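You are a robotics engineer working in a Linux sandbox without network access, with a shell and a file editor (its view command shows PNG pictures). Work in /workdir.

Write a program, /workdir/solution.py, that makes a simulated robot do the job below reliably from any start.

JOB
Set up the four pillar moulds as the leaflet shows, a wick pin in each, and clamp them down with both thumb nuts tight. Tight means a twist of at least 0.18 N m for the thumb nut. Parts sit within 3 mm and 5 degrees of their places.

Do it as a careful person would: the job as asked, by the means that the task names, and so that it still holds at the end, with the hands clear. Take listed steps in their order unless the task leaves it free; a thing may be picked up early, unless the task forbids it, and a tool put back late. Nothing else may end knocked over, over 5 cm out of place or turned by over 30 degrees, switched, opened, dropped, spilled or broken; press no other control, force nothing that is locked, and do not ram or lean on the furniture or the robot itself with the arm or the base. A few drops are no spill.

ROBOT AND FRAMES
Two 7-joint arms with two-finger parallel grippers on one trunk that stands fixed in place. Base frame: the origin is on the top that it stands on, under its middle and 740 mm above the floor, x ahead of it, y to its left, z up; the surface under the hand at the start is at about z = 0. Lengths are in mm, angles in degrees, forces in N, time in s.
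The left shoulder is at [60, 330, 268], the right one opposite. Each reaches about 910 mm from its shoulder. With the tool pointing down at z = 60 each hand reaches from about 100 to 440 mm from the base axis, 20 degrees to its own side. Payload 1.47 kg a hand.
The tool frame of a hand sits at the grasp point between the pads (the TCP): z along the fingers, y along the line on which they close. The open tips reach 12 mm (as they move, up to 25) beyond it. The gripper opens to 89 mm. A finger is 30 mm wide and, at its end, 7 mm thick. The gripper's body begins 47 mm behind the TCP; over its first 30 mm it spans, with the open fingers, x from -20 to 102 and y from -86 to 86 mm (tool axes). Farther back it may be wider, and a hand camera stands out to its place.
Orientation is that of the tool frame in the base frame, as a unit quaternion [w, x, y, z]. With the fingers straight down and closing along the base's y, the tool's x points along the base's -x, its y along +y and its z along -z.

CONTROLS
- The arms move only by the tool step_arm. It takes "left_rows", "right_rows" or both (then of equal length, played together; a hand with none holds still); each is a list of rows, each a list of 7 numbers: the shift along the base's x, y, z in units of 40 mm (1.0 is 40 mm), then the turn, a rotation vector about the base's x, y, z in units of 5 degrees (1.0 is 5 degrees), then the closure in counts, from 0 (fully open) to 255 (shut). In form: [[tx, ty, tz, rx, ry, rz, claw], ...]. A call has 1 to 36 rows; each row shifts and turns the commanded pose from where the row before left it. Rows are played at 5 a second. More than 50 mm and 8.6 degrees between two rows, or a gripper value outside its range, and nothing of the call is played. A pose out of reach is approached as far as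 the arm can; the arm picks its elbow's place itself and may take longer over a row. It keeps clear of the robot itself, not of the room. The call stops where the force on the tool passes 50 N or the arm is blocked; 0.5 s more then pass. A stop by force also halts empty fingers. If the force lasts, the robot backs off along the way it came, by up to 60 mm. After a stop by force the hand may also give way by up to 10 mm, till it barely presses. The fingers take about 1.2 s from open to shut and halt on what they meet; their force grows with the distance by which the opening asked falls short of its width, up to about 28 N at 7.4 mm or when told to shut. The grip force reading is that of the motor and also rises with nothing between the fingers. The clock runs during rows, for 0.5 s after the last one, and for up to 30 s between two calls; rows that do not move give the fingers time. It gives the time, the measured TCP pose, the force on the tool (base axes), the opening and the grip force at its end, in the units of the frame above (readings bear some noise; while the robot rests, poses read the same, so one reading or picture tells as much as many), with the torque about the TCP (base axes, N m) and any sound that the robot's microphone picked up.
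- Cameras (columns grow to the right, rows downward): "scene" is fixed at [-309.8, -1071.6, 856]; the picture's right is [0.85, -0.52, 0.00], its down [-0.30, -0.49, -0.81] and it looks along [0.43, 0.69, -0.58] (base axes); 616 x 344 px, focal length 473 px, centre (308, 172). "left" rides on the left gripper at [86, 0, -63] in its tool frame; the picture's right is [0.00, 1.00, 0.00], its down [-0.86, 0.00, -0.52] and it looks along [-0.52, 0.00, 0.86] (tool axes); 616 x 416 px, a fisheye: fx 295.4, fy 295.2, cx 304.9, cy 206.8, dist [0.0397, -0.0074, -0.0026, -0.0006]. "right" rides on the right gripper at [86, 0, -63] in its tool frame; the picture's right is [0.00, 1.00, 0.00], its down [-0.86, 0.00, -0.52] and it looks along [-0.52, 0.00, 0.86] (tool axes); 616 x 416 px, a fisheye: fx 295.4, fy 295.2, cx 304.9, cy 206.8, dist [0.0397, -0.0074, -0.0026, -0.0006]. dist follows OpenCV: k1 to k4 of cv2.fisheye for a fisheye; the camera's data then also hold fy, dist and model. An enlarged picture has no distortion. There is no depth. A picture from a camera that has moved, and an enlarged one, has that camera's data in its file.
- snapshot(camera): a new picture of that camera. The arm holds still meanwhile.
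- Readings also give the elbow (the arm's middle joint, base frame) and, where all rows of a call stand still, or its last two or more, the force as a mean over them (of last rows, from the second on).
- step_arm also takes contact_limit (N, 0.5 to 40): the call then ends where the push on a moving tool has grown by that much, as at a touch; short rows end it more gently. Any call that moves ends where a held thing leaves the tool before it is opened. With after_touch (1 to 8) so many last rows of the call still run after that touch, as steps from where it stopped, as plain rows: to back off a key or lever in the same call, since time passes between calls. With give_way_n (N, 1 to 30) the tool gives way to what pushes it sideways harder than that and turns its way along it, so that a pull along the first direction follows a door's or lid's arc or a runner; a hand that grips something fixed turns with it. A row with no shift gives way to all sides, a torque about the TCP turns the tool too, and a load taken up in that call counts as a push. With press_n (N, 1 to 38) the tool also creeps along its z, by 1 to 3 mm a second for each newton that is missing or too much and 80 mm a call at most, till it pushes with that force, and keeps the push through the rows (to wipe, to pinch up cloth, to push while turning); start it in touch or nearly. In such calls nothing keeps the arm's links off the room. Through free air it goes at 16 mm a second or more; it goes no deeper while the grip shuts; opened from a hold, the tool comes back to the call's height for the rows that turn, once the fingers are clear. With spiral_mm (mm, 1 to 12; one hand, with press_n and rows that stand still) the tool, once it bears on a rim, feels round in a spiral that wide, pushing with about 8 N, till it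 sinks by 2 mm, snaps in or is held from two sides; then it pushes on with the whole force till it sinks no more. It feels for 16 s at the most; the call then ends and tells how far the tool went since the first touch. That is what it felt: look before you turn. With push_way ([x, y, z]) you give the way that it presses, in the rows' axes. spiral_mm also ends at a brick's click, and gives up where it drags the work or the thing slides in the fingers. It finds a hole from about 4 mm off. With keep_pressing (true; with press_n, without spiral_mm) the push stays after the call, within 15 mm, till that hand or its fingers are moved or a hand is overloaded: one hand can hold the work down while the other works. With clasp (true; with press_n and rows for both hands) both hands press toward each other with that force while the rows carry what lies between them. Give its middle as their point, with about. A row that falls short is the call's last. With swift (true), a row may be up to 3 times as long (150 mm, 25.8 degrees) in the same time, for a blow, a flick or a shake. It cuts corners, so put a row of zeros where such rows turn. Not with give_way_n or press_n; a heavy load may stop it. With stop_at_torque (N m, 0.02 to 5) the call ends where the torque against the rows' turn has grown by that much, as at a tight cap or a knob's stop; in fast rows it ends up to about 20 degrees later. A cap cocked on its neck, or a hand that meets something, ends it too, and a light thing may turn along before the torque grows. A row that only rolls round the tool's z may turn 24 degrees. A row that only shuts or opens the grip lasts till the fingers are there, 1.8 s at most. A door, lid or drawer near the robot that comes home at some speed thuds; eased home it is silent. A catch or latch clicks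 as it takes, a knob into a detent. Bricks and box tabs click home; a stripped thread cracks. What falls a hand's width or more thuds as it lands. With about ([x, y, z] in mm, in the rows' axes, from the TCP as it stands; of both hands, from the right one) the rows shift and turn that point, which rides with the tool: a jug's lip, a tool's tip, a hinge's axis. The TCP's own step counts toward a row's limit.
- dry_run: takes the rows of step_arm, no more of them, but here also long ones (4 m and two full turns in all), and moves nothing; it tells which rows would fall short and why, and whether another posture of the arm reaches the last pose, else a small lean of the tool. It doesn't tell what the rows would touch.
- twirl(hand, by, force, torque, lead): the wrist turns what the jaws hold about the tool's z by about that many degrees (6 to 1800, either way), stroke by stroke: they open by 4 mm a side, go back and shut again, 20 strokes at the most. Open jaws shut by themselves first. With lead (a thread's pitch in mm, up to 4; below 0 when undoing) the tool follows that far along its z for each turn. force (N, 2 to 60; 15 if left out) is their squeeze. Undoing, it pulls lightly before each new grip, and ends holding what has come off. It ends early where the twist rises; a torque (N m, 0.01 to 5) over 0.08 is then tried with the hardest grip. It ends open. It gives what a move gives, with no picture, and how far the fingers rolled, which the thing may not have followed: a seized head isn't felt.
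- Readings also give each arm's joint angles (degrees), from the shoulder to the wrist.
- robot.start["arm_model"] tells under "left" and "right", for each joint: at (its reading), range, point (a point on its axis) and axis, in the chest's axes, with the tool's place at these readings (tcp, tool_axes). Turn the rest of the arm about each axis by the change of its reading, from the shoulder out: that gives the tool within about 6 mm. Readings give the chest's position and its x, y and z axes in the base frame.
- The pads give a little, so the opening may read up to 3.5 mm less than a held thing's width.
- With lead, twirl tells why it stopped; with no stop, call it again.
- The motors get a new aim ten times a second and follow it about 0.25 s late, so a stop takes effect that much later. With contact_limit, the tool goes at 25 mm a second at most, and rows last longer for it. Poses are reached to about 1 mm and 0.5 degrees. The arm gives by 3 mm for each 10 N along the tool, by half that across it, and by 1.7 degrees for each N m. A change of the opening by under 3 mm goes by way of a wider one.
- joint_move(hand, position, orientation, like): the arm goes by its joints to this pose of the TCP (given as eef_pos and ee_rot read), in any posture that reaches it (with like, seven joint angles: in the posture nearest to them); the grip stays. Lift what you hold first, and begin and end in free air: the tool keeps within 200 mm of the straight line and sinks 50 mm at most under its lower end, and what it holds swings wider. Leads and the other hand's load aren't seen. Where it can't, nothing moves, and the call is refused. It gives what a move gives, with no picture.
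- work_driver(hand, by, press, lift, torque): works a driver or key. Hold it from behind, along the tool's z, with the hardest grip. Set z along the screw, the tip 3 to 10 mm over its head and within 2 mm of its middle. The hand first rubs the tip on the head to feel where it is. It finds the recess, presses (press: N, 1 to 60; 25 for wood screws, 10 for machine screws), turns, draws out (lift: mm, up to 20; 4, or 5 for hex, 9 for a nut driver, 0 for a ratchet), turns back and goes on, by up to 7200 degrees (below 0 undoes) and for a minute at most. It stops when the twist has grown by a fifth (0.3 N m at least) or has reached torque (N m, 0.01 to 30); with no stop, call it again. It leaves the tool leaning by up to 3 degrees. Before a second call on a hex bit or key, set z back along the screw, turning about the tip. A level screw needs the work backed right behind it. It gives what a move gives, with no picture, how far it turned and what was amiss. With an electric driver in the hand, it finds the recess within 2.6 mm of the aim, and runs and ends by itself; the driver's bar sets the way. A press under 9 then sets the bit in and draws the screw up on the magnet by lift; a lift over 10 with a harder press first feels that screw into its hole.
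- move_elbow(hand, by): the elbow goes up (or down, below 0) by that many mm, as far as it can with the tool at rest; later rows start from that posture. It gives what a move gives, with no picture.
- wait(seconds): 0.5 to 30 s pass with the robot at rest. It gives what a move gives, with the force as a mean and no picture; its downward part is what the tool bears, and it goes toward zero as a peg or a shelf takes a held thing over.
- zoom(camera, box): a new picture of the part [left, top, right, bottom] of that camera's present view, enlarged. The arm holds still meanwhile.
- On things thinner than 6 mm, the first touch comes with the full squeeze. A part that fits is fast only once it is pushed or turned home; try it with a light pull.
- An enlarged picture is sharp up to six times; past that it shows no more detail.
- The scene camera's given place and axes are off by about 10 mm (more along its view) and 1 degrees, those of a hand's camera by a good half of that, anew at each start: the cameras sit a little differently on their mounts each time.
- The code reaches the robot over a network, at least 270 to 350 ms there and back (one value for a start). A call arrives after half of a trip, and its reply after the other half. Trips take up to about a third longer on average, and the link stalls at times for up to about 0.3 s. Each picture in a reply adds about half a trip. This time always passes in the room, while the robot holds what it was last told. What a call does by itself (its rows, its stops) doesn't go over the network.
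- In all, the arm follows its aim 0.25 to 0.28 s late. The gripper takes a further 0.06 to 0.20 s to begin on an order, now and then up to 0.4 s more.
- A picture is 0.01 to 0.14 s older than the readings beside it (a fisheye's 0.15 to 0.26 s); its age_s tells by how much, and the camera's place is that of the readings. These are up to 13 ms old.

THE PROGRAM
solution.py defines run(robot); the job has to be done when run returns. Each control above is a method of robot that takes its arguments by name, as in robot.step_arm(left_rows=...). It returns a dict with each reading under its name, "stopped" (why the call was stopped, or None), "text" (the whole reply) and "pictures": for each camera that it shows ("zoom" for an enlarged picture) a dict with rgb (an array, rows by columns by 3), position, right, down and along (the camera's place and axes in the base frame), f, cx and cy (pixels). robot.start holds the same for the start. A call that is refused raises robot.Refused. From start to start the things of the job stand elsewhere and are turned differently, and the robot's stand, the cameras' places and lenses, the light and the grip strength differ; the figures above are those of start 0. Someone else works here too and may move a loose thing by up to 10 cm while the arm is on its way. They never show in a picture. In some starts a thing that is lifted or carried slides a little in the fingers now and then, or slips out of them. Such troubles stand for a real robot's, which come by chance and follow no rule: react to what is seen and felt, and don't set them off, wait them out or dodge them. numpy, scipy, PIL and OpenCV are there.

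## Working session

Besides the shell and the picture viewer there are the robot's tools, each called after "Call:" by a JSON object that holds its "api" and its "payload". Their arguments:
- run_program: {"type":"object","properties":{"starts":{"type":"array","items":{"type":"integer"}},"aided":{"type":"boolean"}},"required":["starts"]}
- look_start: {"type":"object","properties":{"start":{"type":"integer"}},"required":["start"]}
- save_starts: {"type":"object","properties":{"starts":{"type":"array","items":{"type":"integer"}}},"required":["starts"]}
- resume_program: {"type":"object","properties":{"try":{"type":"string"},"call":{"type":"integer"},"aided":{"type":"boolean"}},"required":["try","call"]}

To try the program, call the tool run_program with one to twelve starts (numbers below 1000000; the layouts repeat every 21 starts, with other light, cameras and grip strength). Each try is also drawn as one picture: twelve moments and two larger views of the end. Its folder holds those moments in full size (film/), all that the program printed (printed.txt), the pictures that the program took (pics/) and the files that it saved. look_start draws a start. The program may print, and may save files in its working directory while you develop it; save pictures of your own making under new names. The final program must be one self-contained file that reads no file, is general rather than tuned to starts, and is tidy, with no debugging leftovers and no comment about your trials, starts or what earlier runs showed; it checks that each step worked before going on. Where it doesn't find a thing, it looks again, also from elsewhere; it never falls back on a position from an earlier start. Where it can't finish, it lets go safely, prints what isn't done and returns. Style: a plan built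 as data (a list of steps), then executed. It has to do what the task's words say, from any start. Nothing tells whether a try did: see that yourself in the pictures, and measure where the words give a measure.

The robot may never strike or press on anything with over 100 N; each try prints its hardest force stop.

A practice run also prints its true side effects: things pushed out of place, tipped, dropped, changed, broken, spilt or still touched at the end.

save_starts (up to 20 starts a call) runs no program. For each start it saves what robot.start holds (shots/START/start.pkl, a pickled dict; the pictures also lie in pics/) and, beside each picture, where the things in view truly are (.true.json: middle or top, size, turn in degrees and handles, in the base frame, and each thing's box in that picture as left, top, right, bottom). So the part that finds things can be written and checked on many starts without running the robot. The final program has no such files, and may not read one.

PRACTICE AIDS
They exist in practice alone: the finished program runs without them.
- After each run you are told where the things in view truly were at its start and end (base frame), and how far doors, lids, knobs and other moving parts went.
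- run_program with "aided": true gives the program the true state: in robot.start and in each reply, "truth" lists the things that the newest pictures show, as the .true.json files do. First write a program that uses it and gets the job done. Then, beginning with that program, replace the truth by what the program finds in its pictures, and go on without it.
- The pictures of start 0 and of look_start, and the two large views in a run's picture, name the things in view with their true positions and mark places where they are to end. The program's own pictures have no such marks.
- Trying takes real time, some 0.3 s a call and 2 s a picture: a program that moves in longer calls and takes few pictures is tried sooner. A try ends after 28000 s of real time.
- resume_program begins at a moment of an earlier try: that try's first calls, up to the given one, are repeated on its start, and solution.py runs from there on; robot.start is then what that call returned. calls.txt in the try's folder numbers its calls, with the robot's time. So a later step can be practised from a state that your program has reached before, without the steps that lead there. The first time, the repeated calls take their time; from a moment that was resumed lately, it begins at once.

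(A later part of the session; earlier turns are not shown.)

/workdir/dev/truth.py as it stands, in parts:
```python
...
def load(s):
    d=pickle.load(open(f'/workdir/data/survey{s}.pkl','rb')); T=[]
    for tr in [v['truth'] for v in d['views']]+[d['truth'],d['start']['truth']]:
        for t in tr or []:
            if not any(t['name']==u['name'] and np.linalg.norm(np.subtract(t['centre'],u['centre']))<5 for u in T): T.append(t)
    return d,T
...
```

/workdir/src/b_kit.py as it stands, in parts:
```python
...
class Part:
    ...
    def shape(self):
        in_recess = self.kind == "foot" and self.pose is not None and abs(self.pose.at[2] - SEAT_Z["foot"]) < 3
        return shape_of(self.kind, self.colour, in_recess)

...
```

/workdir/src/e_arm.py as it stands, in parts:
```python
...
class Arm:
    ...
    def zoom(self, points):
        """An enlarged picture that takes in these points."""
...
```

View /workdir/runs/036_start217/film.png

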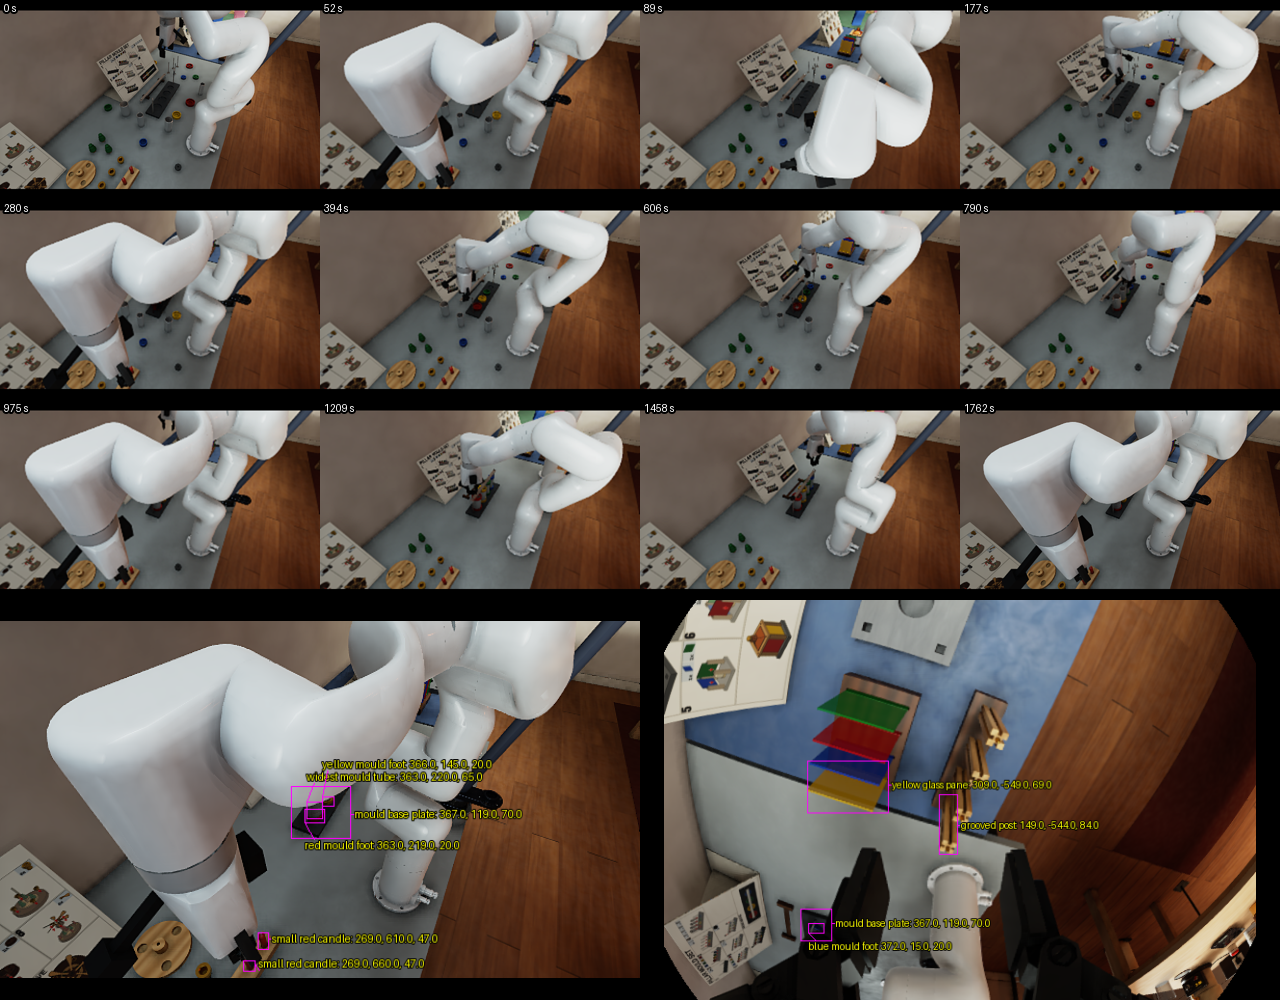

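```bash
cd /workdir; ls runs/036_start217/pics | tail -40 | tr '\n' ' '; python3 - <<'EOF'
import glob,cv2,numpy as np,json
ims=[]
for s in range(213,225):
    fs=sorted(glob.glob(f'/workdir/runs/036_start{s}/pics/*.png'))
    wide=[f for f in fs if cv2.imread(f).shape[0]==416]
    print(s,len(fs),[f.split('/')[-1] for f in wide[-6:]])
EOF
```

```text
810_zoom.json 810_zoom.png 813_zoom.json 813_zoom.png 821_zoom.json 821_zoom.png 823_zoom.json 823_zoom.png 830_zoom.json 830_zoom.png 832_zoom.json 832_zoom.png 838_zoom.json 838_zoom.png 840_zoom.json 840_zoom.png 844_zoom.json 844_zoom.png 846_zoom.json 846_zoom.png 850_zoom.json 850_zoom.png 852_zoom.json 852_zoom.png 855_zoom.json 855_zoom.png 857_zoom.json 857_zoom.png 862_zoom.json 862_zoom.png 864_zoom.json 864_zoom.png 869_zoom.json 869_zoom.png 871_zoom.json 871_zoom.png 877_zoom.json 877_zoom.png 879_zoom.json 879_zoom.png 213 178 ['835_left.png', '837_left.png', '890_right.png', '892_right.png', '908_right.png', '910_right.png']
214 148 ['666_left.png', '688_left.png', '692_left.png', '694_left.png', '741_left.png', '743_left.png']
215 157 ['785_left.png', '790_left.png', '795_left.png', '800_left.png', '805_left.png', '807_left.png']
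216 161 ['779_left.png', '781_left.png', '829_left.png', '831_left.png', '850_left.png', '852_left.png']
217 152 ['725_left.png', '727_left.png', '771_left.png', '773_left.png', '798_left.png', '800_left.png']
218 164 ['788_left.png', '790_left.png', '828_left.png', '830_left.png', '849_left.png', '851_left.png']
219 154 ['710_left.png', '712_left.png', '752_left.png', '754_left.png', '771_left.png', '773_left.png']
220 156 ['712_left.png', '734_left.png', '739_left.png', '741_left.png', '782_left.png', '784_left.png']
221 165 ['775_left.png', '777_left.png', '828_right.png', '830_right.png', '849_right.png', '851_right.png']
222 154 ['736_left.png', '761_left.png', '769_left.png', '771_left.png', '811_left.png', '813_left.png']
223 156 ['696_left.png', '698_left.png', '736_left.png', '738_left.png', '757_left.png', '759_left.png']
224 145 ['678_left.png', '703_left.png', '706_left.png', '708_left.png', '756_left.png', '759_left.png']
```

```bash
cd /workdir; python3 - <<'EOF'
import glob,cv2,numpy as np,json
plates={213:(376,74),214:(317,67),215:(340,175),216:(387,193),217:(367,119),218:(247,141),219:(324,90),220:(368,15),221:(302,-11),222:(399,123),223:(326,132),224:(327,174)}
def sheet(ims,cols,out,size):
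    ims=[cv2.resize(i,size,interpolation=cv2.INTER_AREA) for i in ims]
    while len(ims)%cols: ims.append(np.zeros_like(ims[0]))
    cv2.imwrite(out,np.vstack([np.hstack(ims[k:k+cols]) for k in range(0,len(ims),cols)]))
A=[];B=[]
for s,p in plates.items():
    fs=sorted(glob.glob(f'/workdir/runs/036_start{s}/pics/*.png'),key=lambda f:int(f.split('/')[-1].split('_')[0]))
    wide=[f for f in fs if 'zoom' not in f and 'scene' not in f]
    pick=None
    for f in wide[::-1]:
        j=json.load(open(f[:-3]+'json')); pos=np.array(j['position'])
        if np.hypot(*(pos[:2]-p))<125 and pos[2]>290: pick=f;break
    im=cv2.imread(pick); cv2.putText(im,f'{s} {pick.split("/")[-1]}',(8,28),0,.9,(0,255,255),2); A.append(im)
    z=[f for f in fs if 'zoom' in f]
    for f in (z[-3],z[-1]):
        im=cv2.imread(f); cv2.putText(im,f'{s} {f.split("/")[-1]}',(8,48),0,1.6,(0,255,255),3); B.append(im)
sheet(A,3,'/tmp/a.png',(616,416)); sheet(B,6,'/tmp/b.png',(280,280))
EOF
```

```text
(no output)
```

View /tmp/a.png

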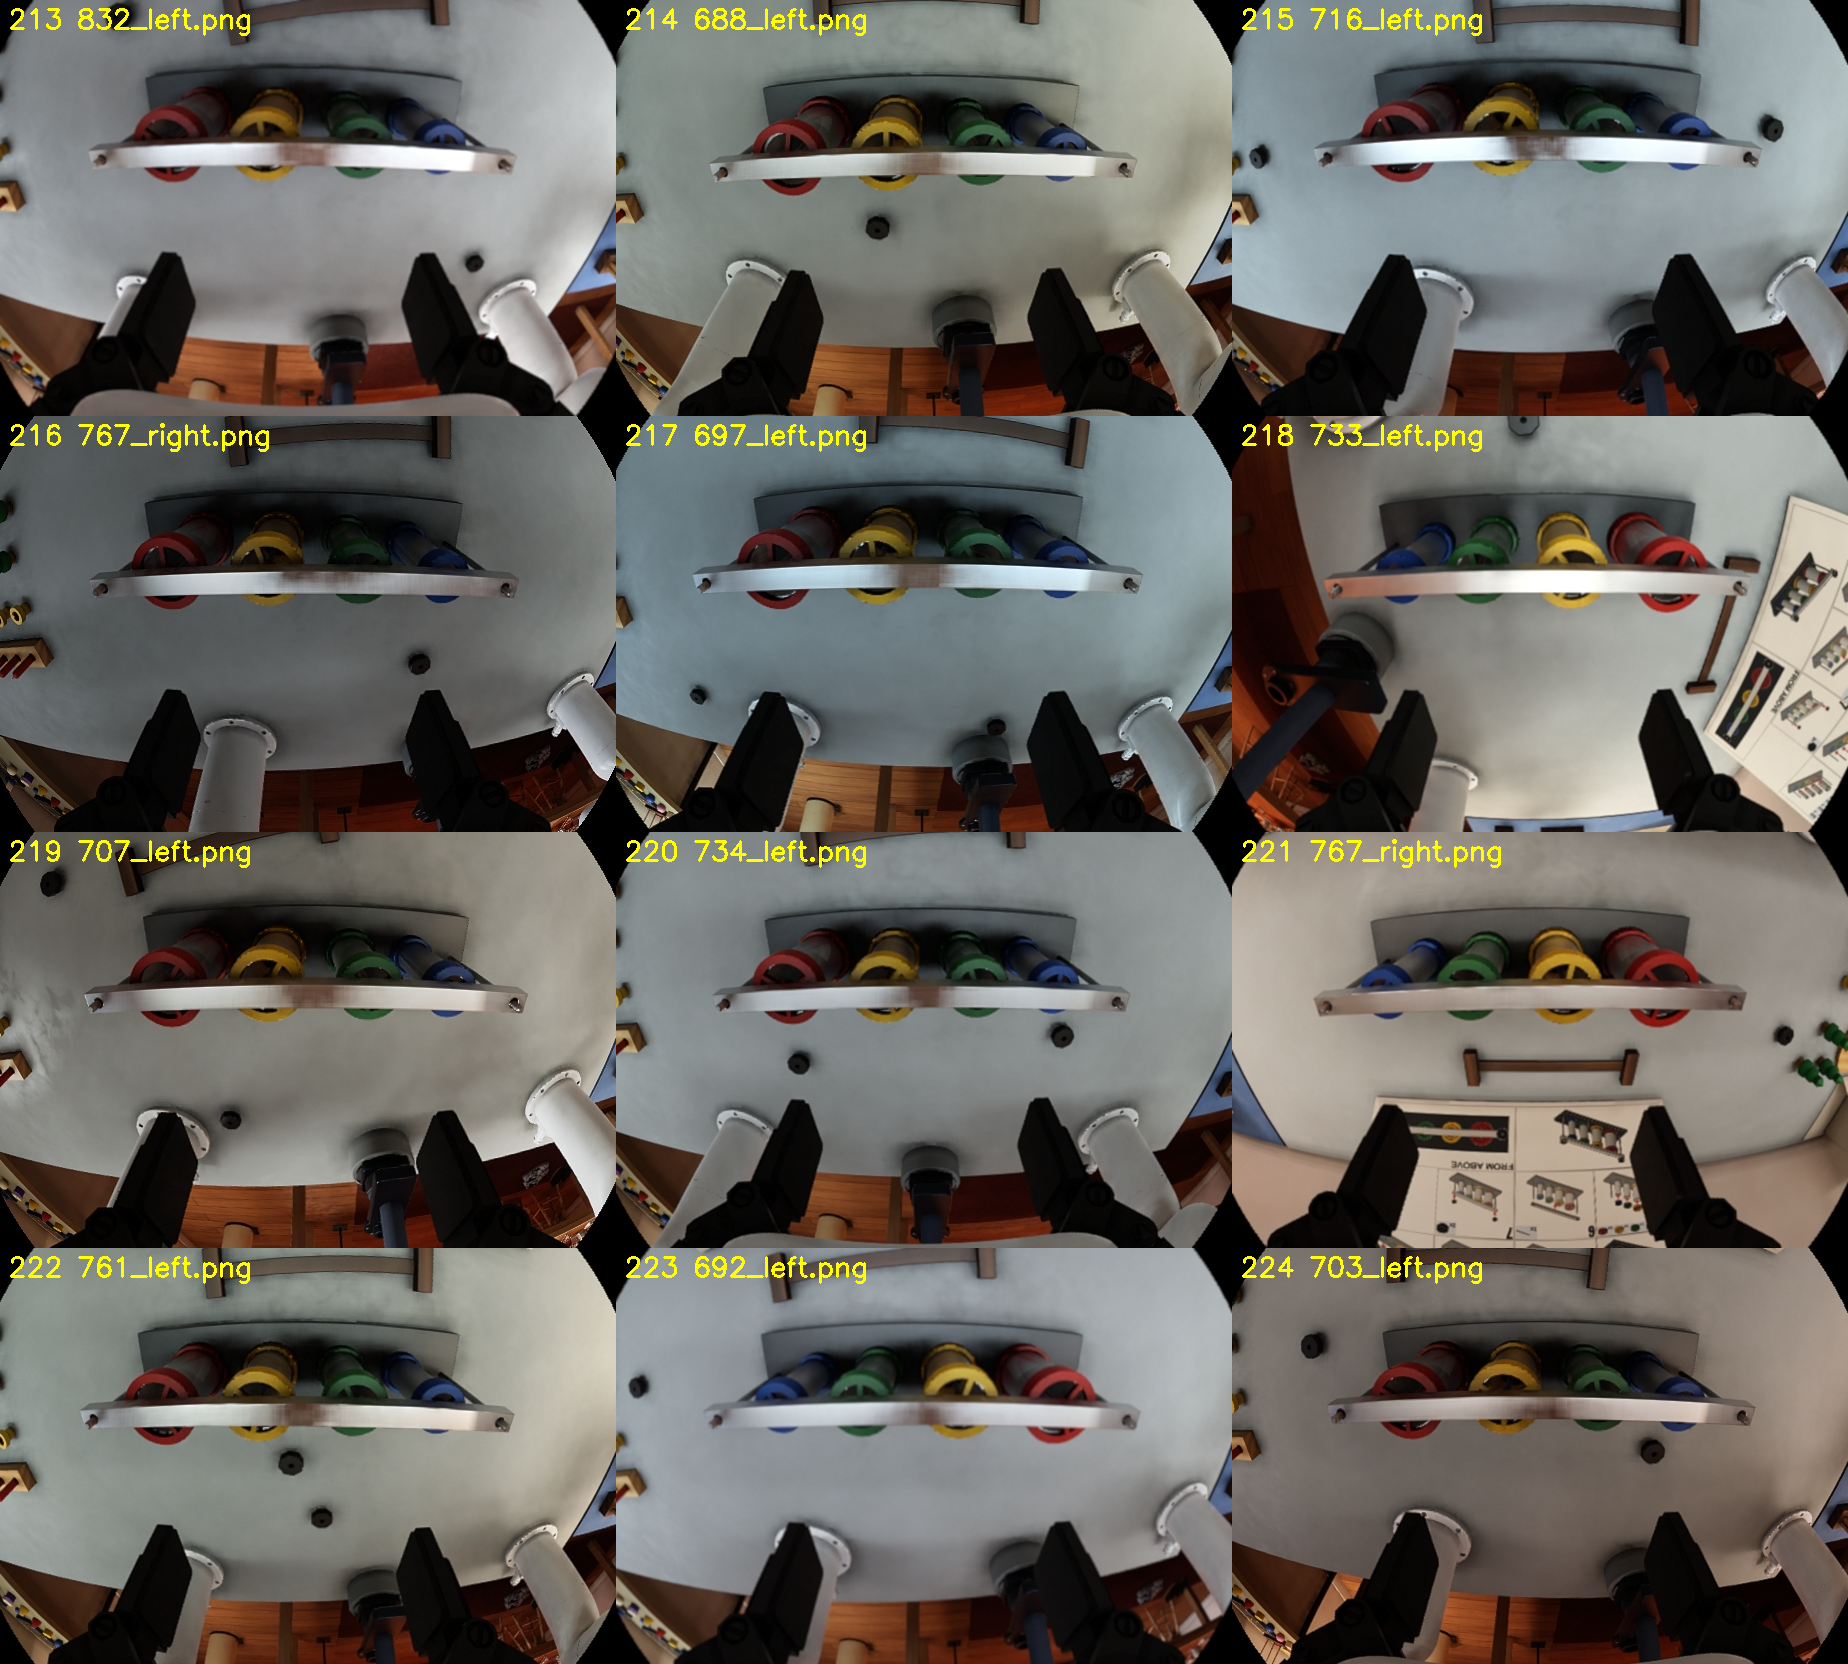

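View /tmp/b.png

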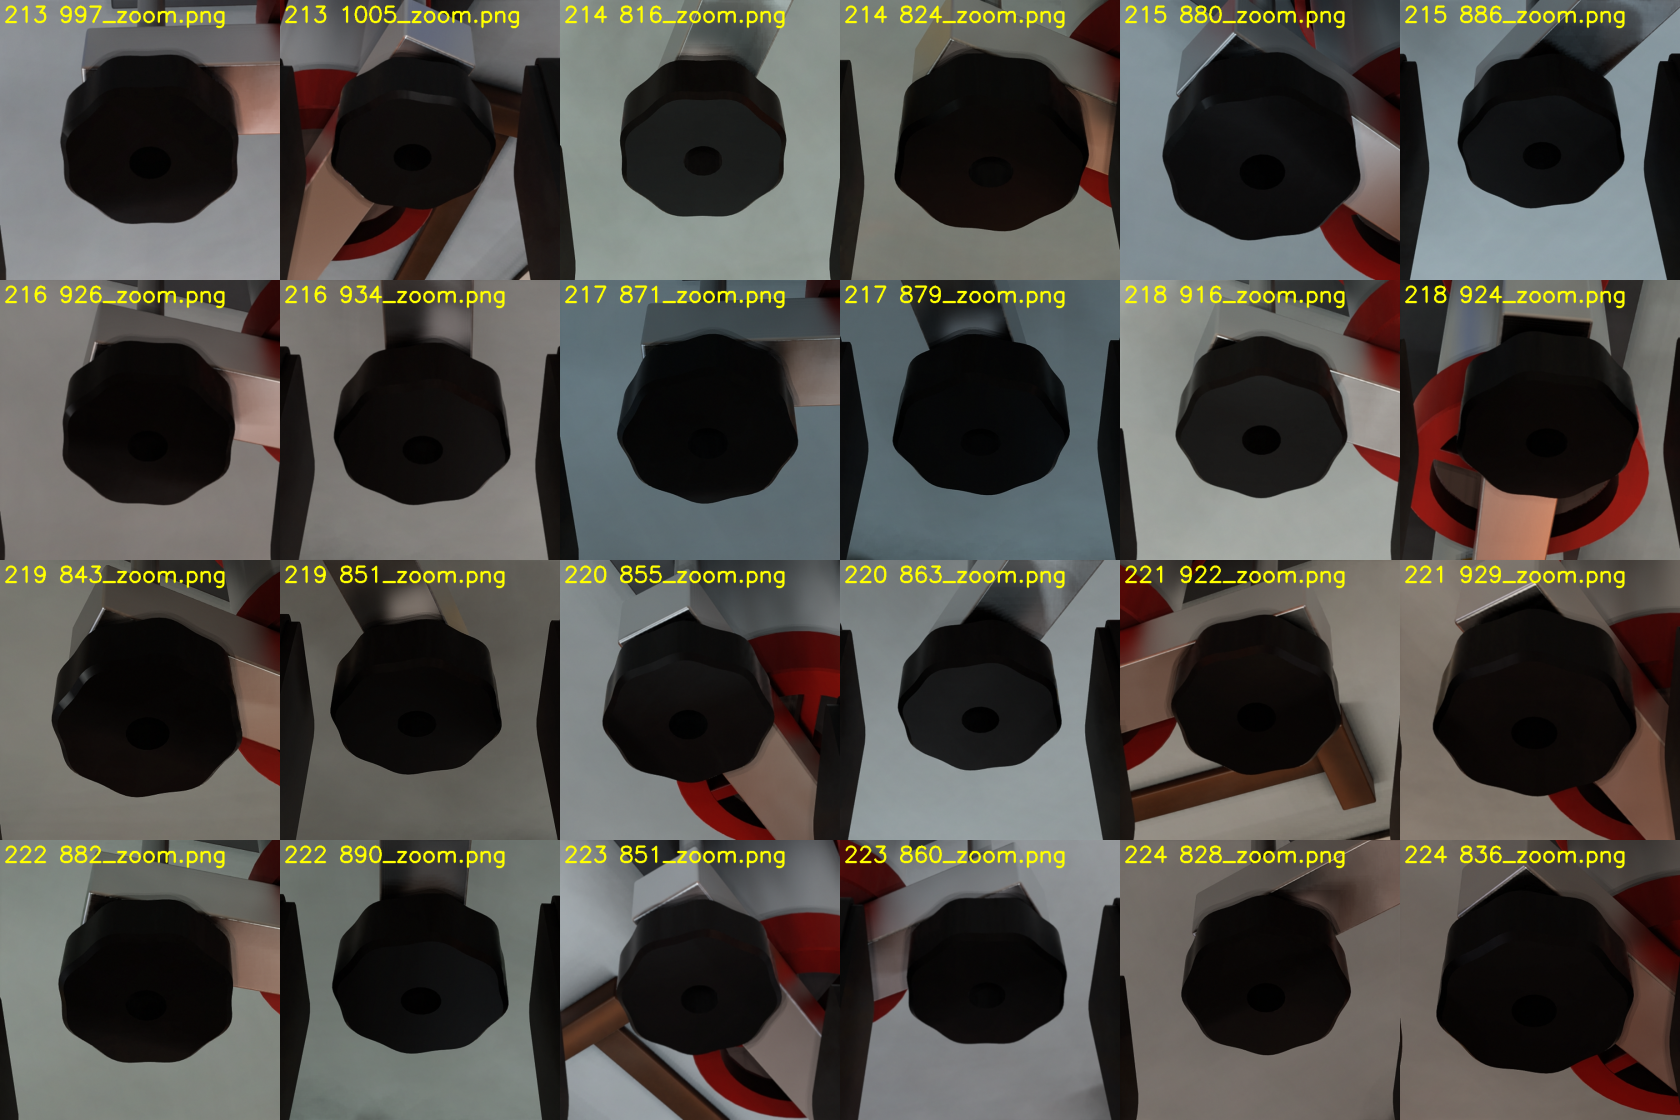

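```bash
cd /workdir; python3 - <<'EOF'
import glob,cv2,numpy as np,json
plates={213:(376,74,-89),214:(317,67,-89),215:(340,175,-89),216:(387,193,-95),217:(367,119,-88),218:(247,141,179),219:(324,90,-95),220:(368,15,-90),221:(302,-11,-89),222:(399,123,-92),223:(326,132,85),224:(327,174,-87)}
bar={213:832,214:688,215:716,216:767,217:697,218:733,219:707,220:734,221:767,222:761,223:692,224:703}
num=lambda f:int(f.split('/')[-1].split('_')[0])
rows=[]
for s,(x,y,a) in plates.items():
    fs=sorted(glob.glob(f'/workdir/runs/036_start{s}/pics/*zoom.png'),key=num); J={f:json.load(open(f[:-3]+'json')) for f in fs}
    d=np.array([np.cos(np.radians(a)),np.sin(np.radians(a)),0]); row=[]
    for along,z,lim in [(k,116,bar[s]) for k in (-100,-26,42,104)]+[(150,140,9999)]:
        P=np.array([x,y,z])+along*d; pick=None
        for f in fs[::-1]:
            if num(f)>=lim-6: continue
            j=J[f]; v=P-np.array(j['position']); dep=v@np.array(j['along'])
            u,w=j['cx']+j['f']*(v@np.array(j['right']))/dep,j['cy']+j['f']*(v@np.array(j['down']))/dep
            if dep>0 and abs(u-308)<150 and abs(w-308)<170 and dep<260: pick=(f,u,w,j['f']/dep);break
        if pick is None: row.append(np.zeros((180,180,3),np.uint8)); continue
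        f,u,w,k=pick; h=int(k*(22 if along==150 else 19)); im=cv2.copyMakeBorder(cv2.imread(f),h,h,h,h,0)
        im=cv2.resize(im[int(w):int(w)+2*h,int(u):int(u)+2*h],(180,180),interpolation=cv2.INTER_AREA)
        im=np.uint8(255*(im/255.)**0.7); cv2.putText(im,f'{s} {num(f)}',(3,14),0,.5,(255,255,255),1); row.append(im)
    rows.append(np.hstack(row))
cv2.imwrite('/tmp/c.png',np.hstack([np.vstack(rows[:6]),np.vstack(rows[6:])]))
EOF
```

```text
(no output)
```

View /tmp/c.png

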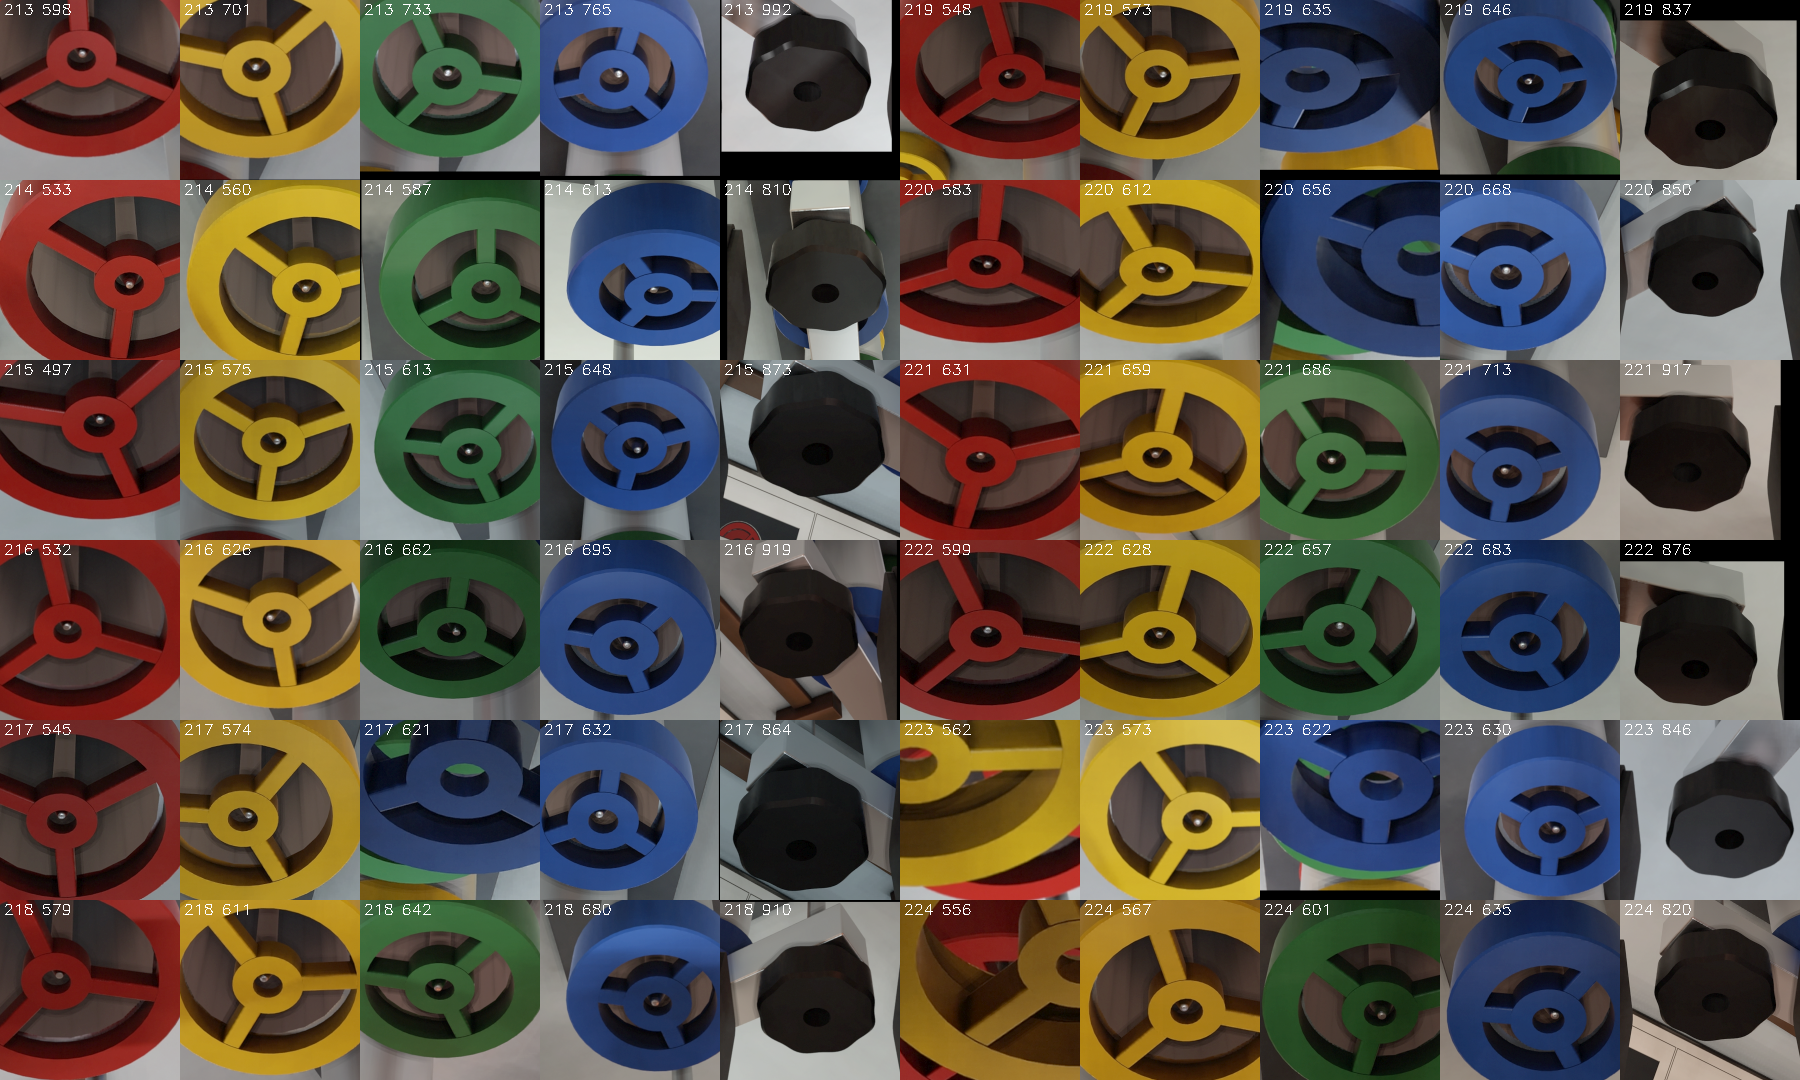

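```bash
cd /workdir; python3 - <<'EOF'
import glob,cv2,numpy as np,json
plates={217:(367,119,-88),219:(324,90,-95),220:(368,15,-90),223:(326,132,85),224:(327,174,-87)}
num=lambda f:int(f.split('/')[-1].split('_')[0])
row=[]
for s,along,lim in ((217,42,612),(219,42,626),(220,42,648),(223,-100,553),(223,42,613),(224,-100,547)):
    x,y,a=plates[s]; fs=sorted(glob.glob(f'/workdir/runs/036_start{s}/pics/*zoom.png'),key=num)
    P=np.array([x,y,116])+along*np.array([np.cos(np.radians(a)),np.sin(np.radians(a)),0])
    for f in fs[::-1]:
        if num(f)>=lim: continue
        j=json.load(open(f[:-3]+'json')); v=P-np.array(j['position']); dep=v@np.array(j['along'])
        u,w=j['cx']+j['f']*(v@np.array(j['right']))/dep,j['cy']+j['f']*(v@np.array(j['down']))/dep
        if dep>0 and abs(u-308)<150 and abs(w-308)<170 and dep<260: break
    im=cv2.resize(cv2.imread(f),(280,280),interpolation=cv2.INTER_AREA); cv2.putText(im,f'{s} {num(f)}',(3,18),0,.6,(255,255,255),2); row.append(im)
cv2.imwrite('/tmp/c.png',np.hstack(row))
# pictures just before each search
ims=[]
for s in (213,215,216,218,222):
    fs=sorted(glob.glob(f'/workdir/runs/036_start{s}/pics/*.png'),key=num); J=[json.load(open(f[:-3]+'json')) for f in fs]
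    st=[('zoom' not in f and 'scene' not in f and abs(j['position'][2]-410)<8) for f,j in zip(fs,J)]
    k=next(i for i in range(24,len(fs)) if st[i] and not st[i-1])
    print(s,[f.split('/')[-1] for f in fs[k-3:k+1]])
    for f in fs[k-3:k]:
        im=cv2.imread(f); im=cv2.resize(im,(int(im.shape[1]*300/im.shape[0]),300),interpolation=cv2.INTER_AREA); im=cv2.copyMakeBorder(im,0,0,0,445-im.shape[1],0)
        cv2.putText(im,f'{s} {f.split("/")[-1]}',(5,20),0,.6,(0,255,255),2); ims.append(im)
cv2.imwrite('/tmp/d.png',np.vstack([np.hstack(ims[k:k+3]) for k in range(0,15,3)]))
EOF
```

```text
213 ['148_zoom.png', '152_right.png', '155_right.png', '161_right.png']
215 ['759_zoom.png', '764_left.png', '766_left.png', '772_left.png']
216 ['532_zoom.png', '537_left.png', '539_left.png', '553_left.png']
218 ['166_zoom.png', '176_left.png', '178_left.png', '184_left.png']
222 ['147_zoom.png', '160_left.png', '162_left.png', '169_left.png']
```

View /tmp/c.png

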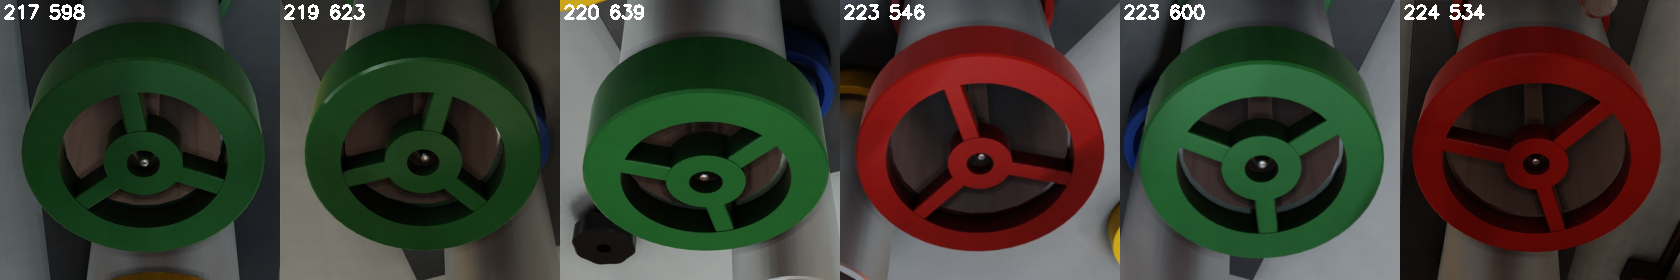

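View /tmp/d.png

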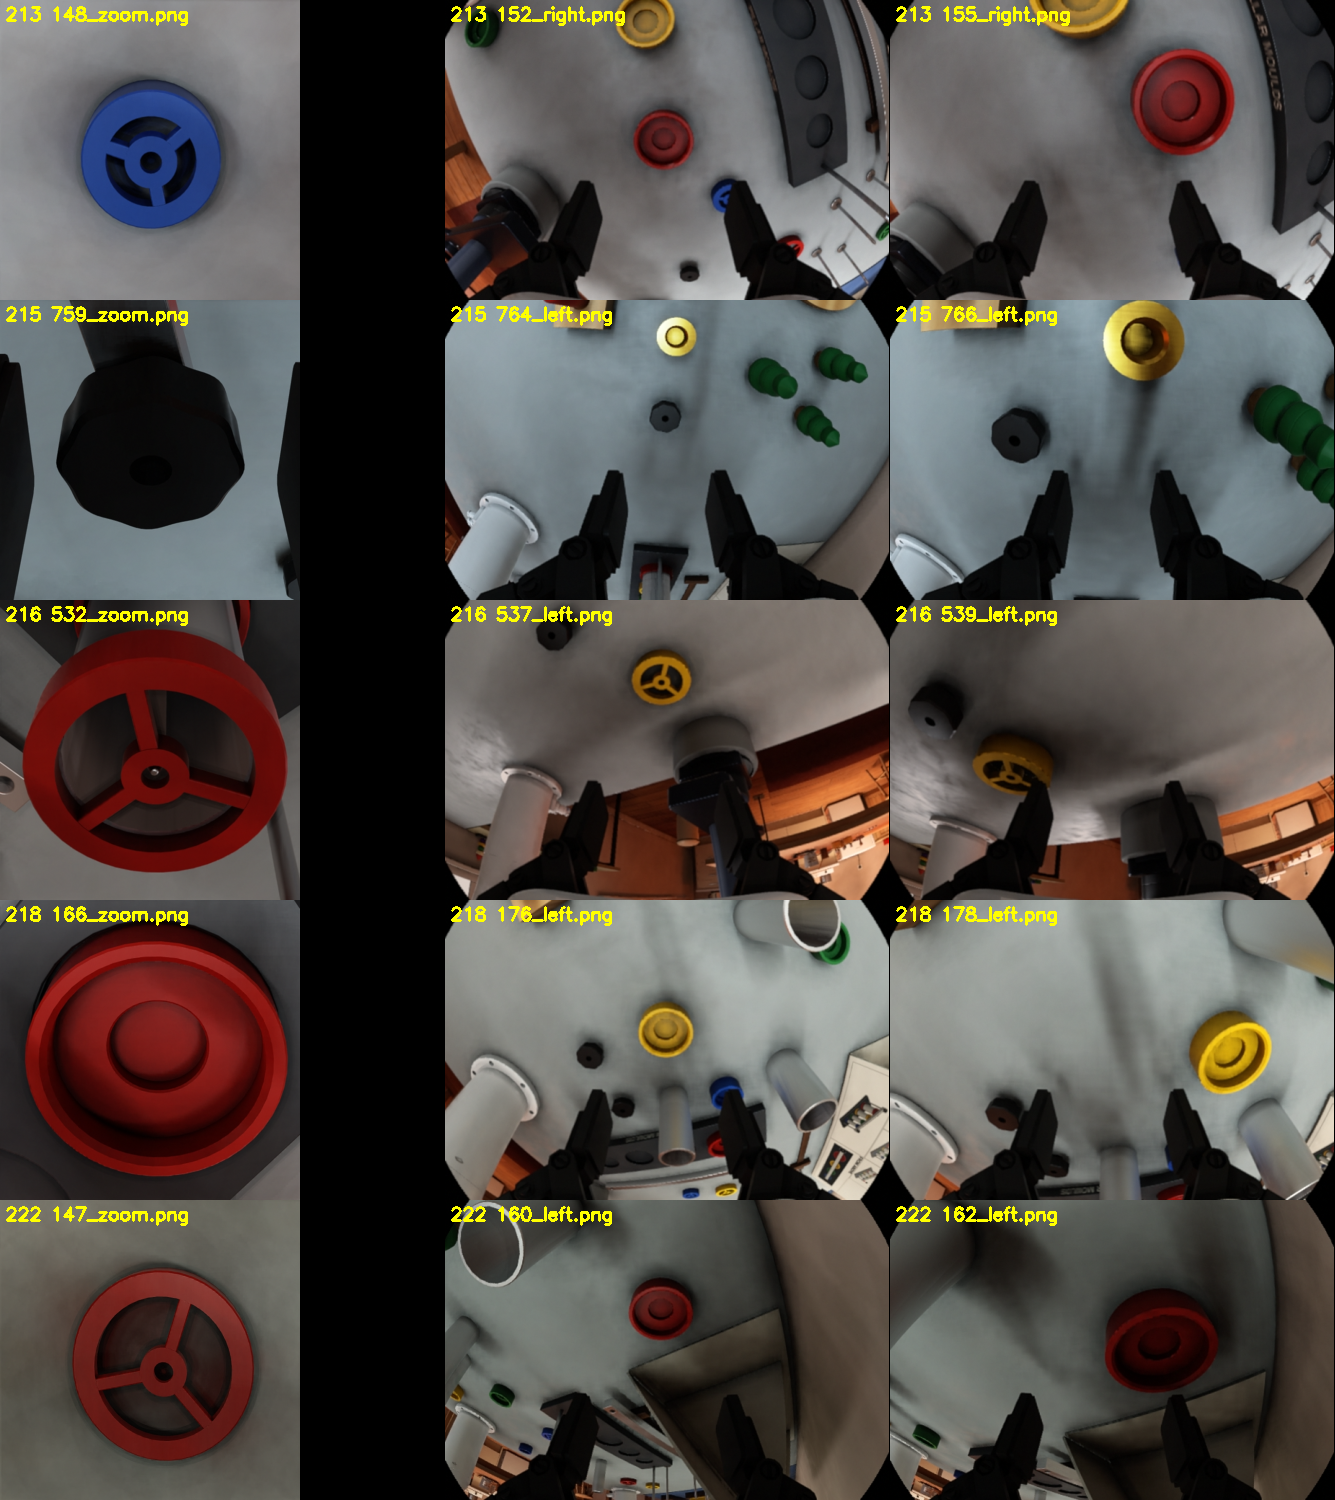

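```bash
cd /workdir; rm -f runs/036_*/pics/*; cmp solution.py runs/036_start213/solution.py && echo same
```

```text
same
```

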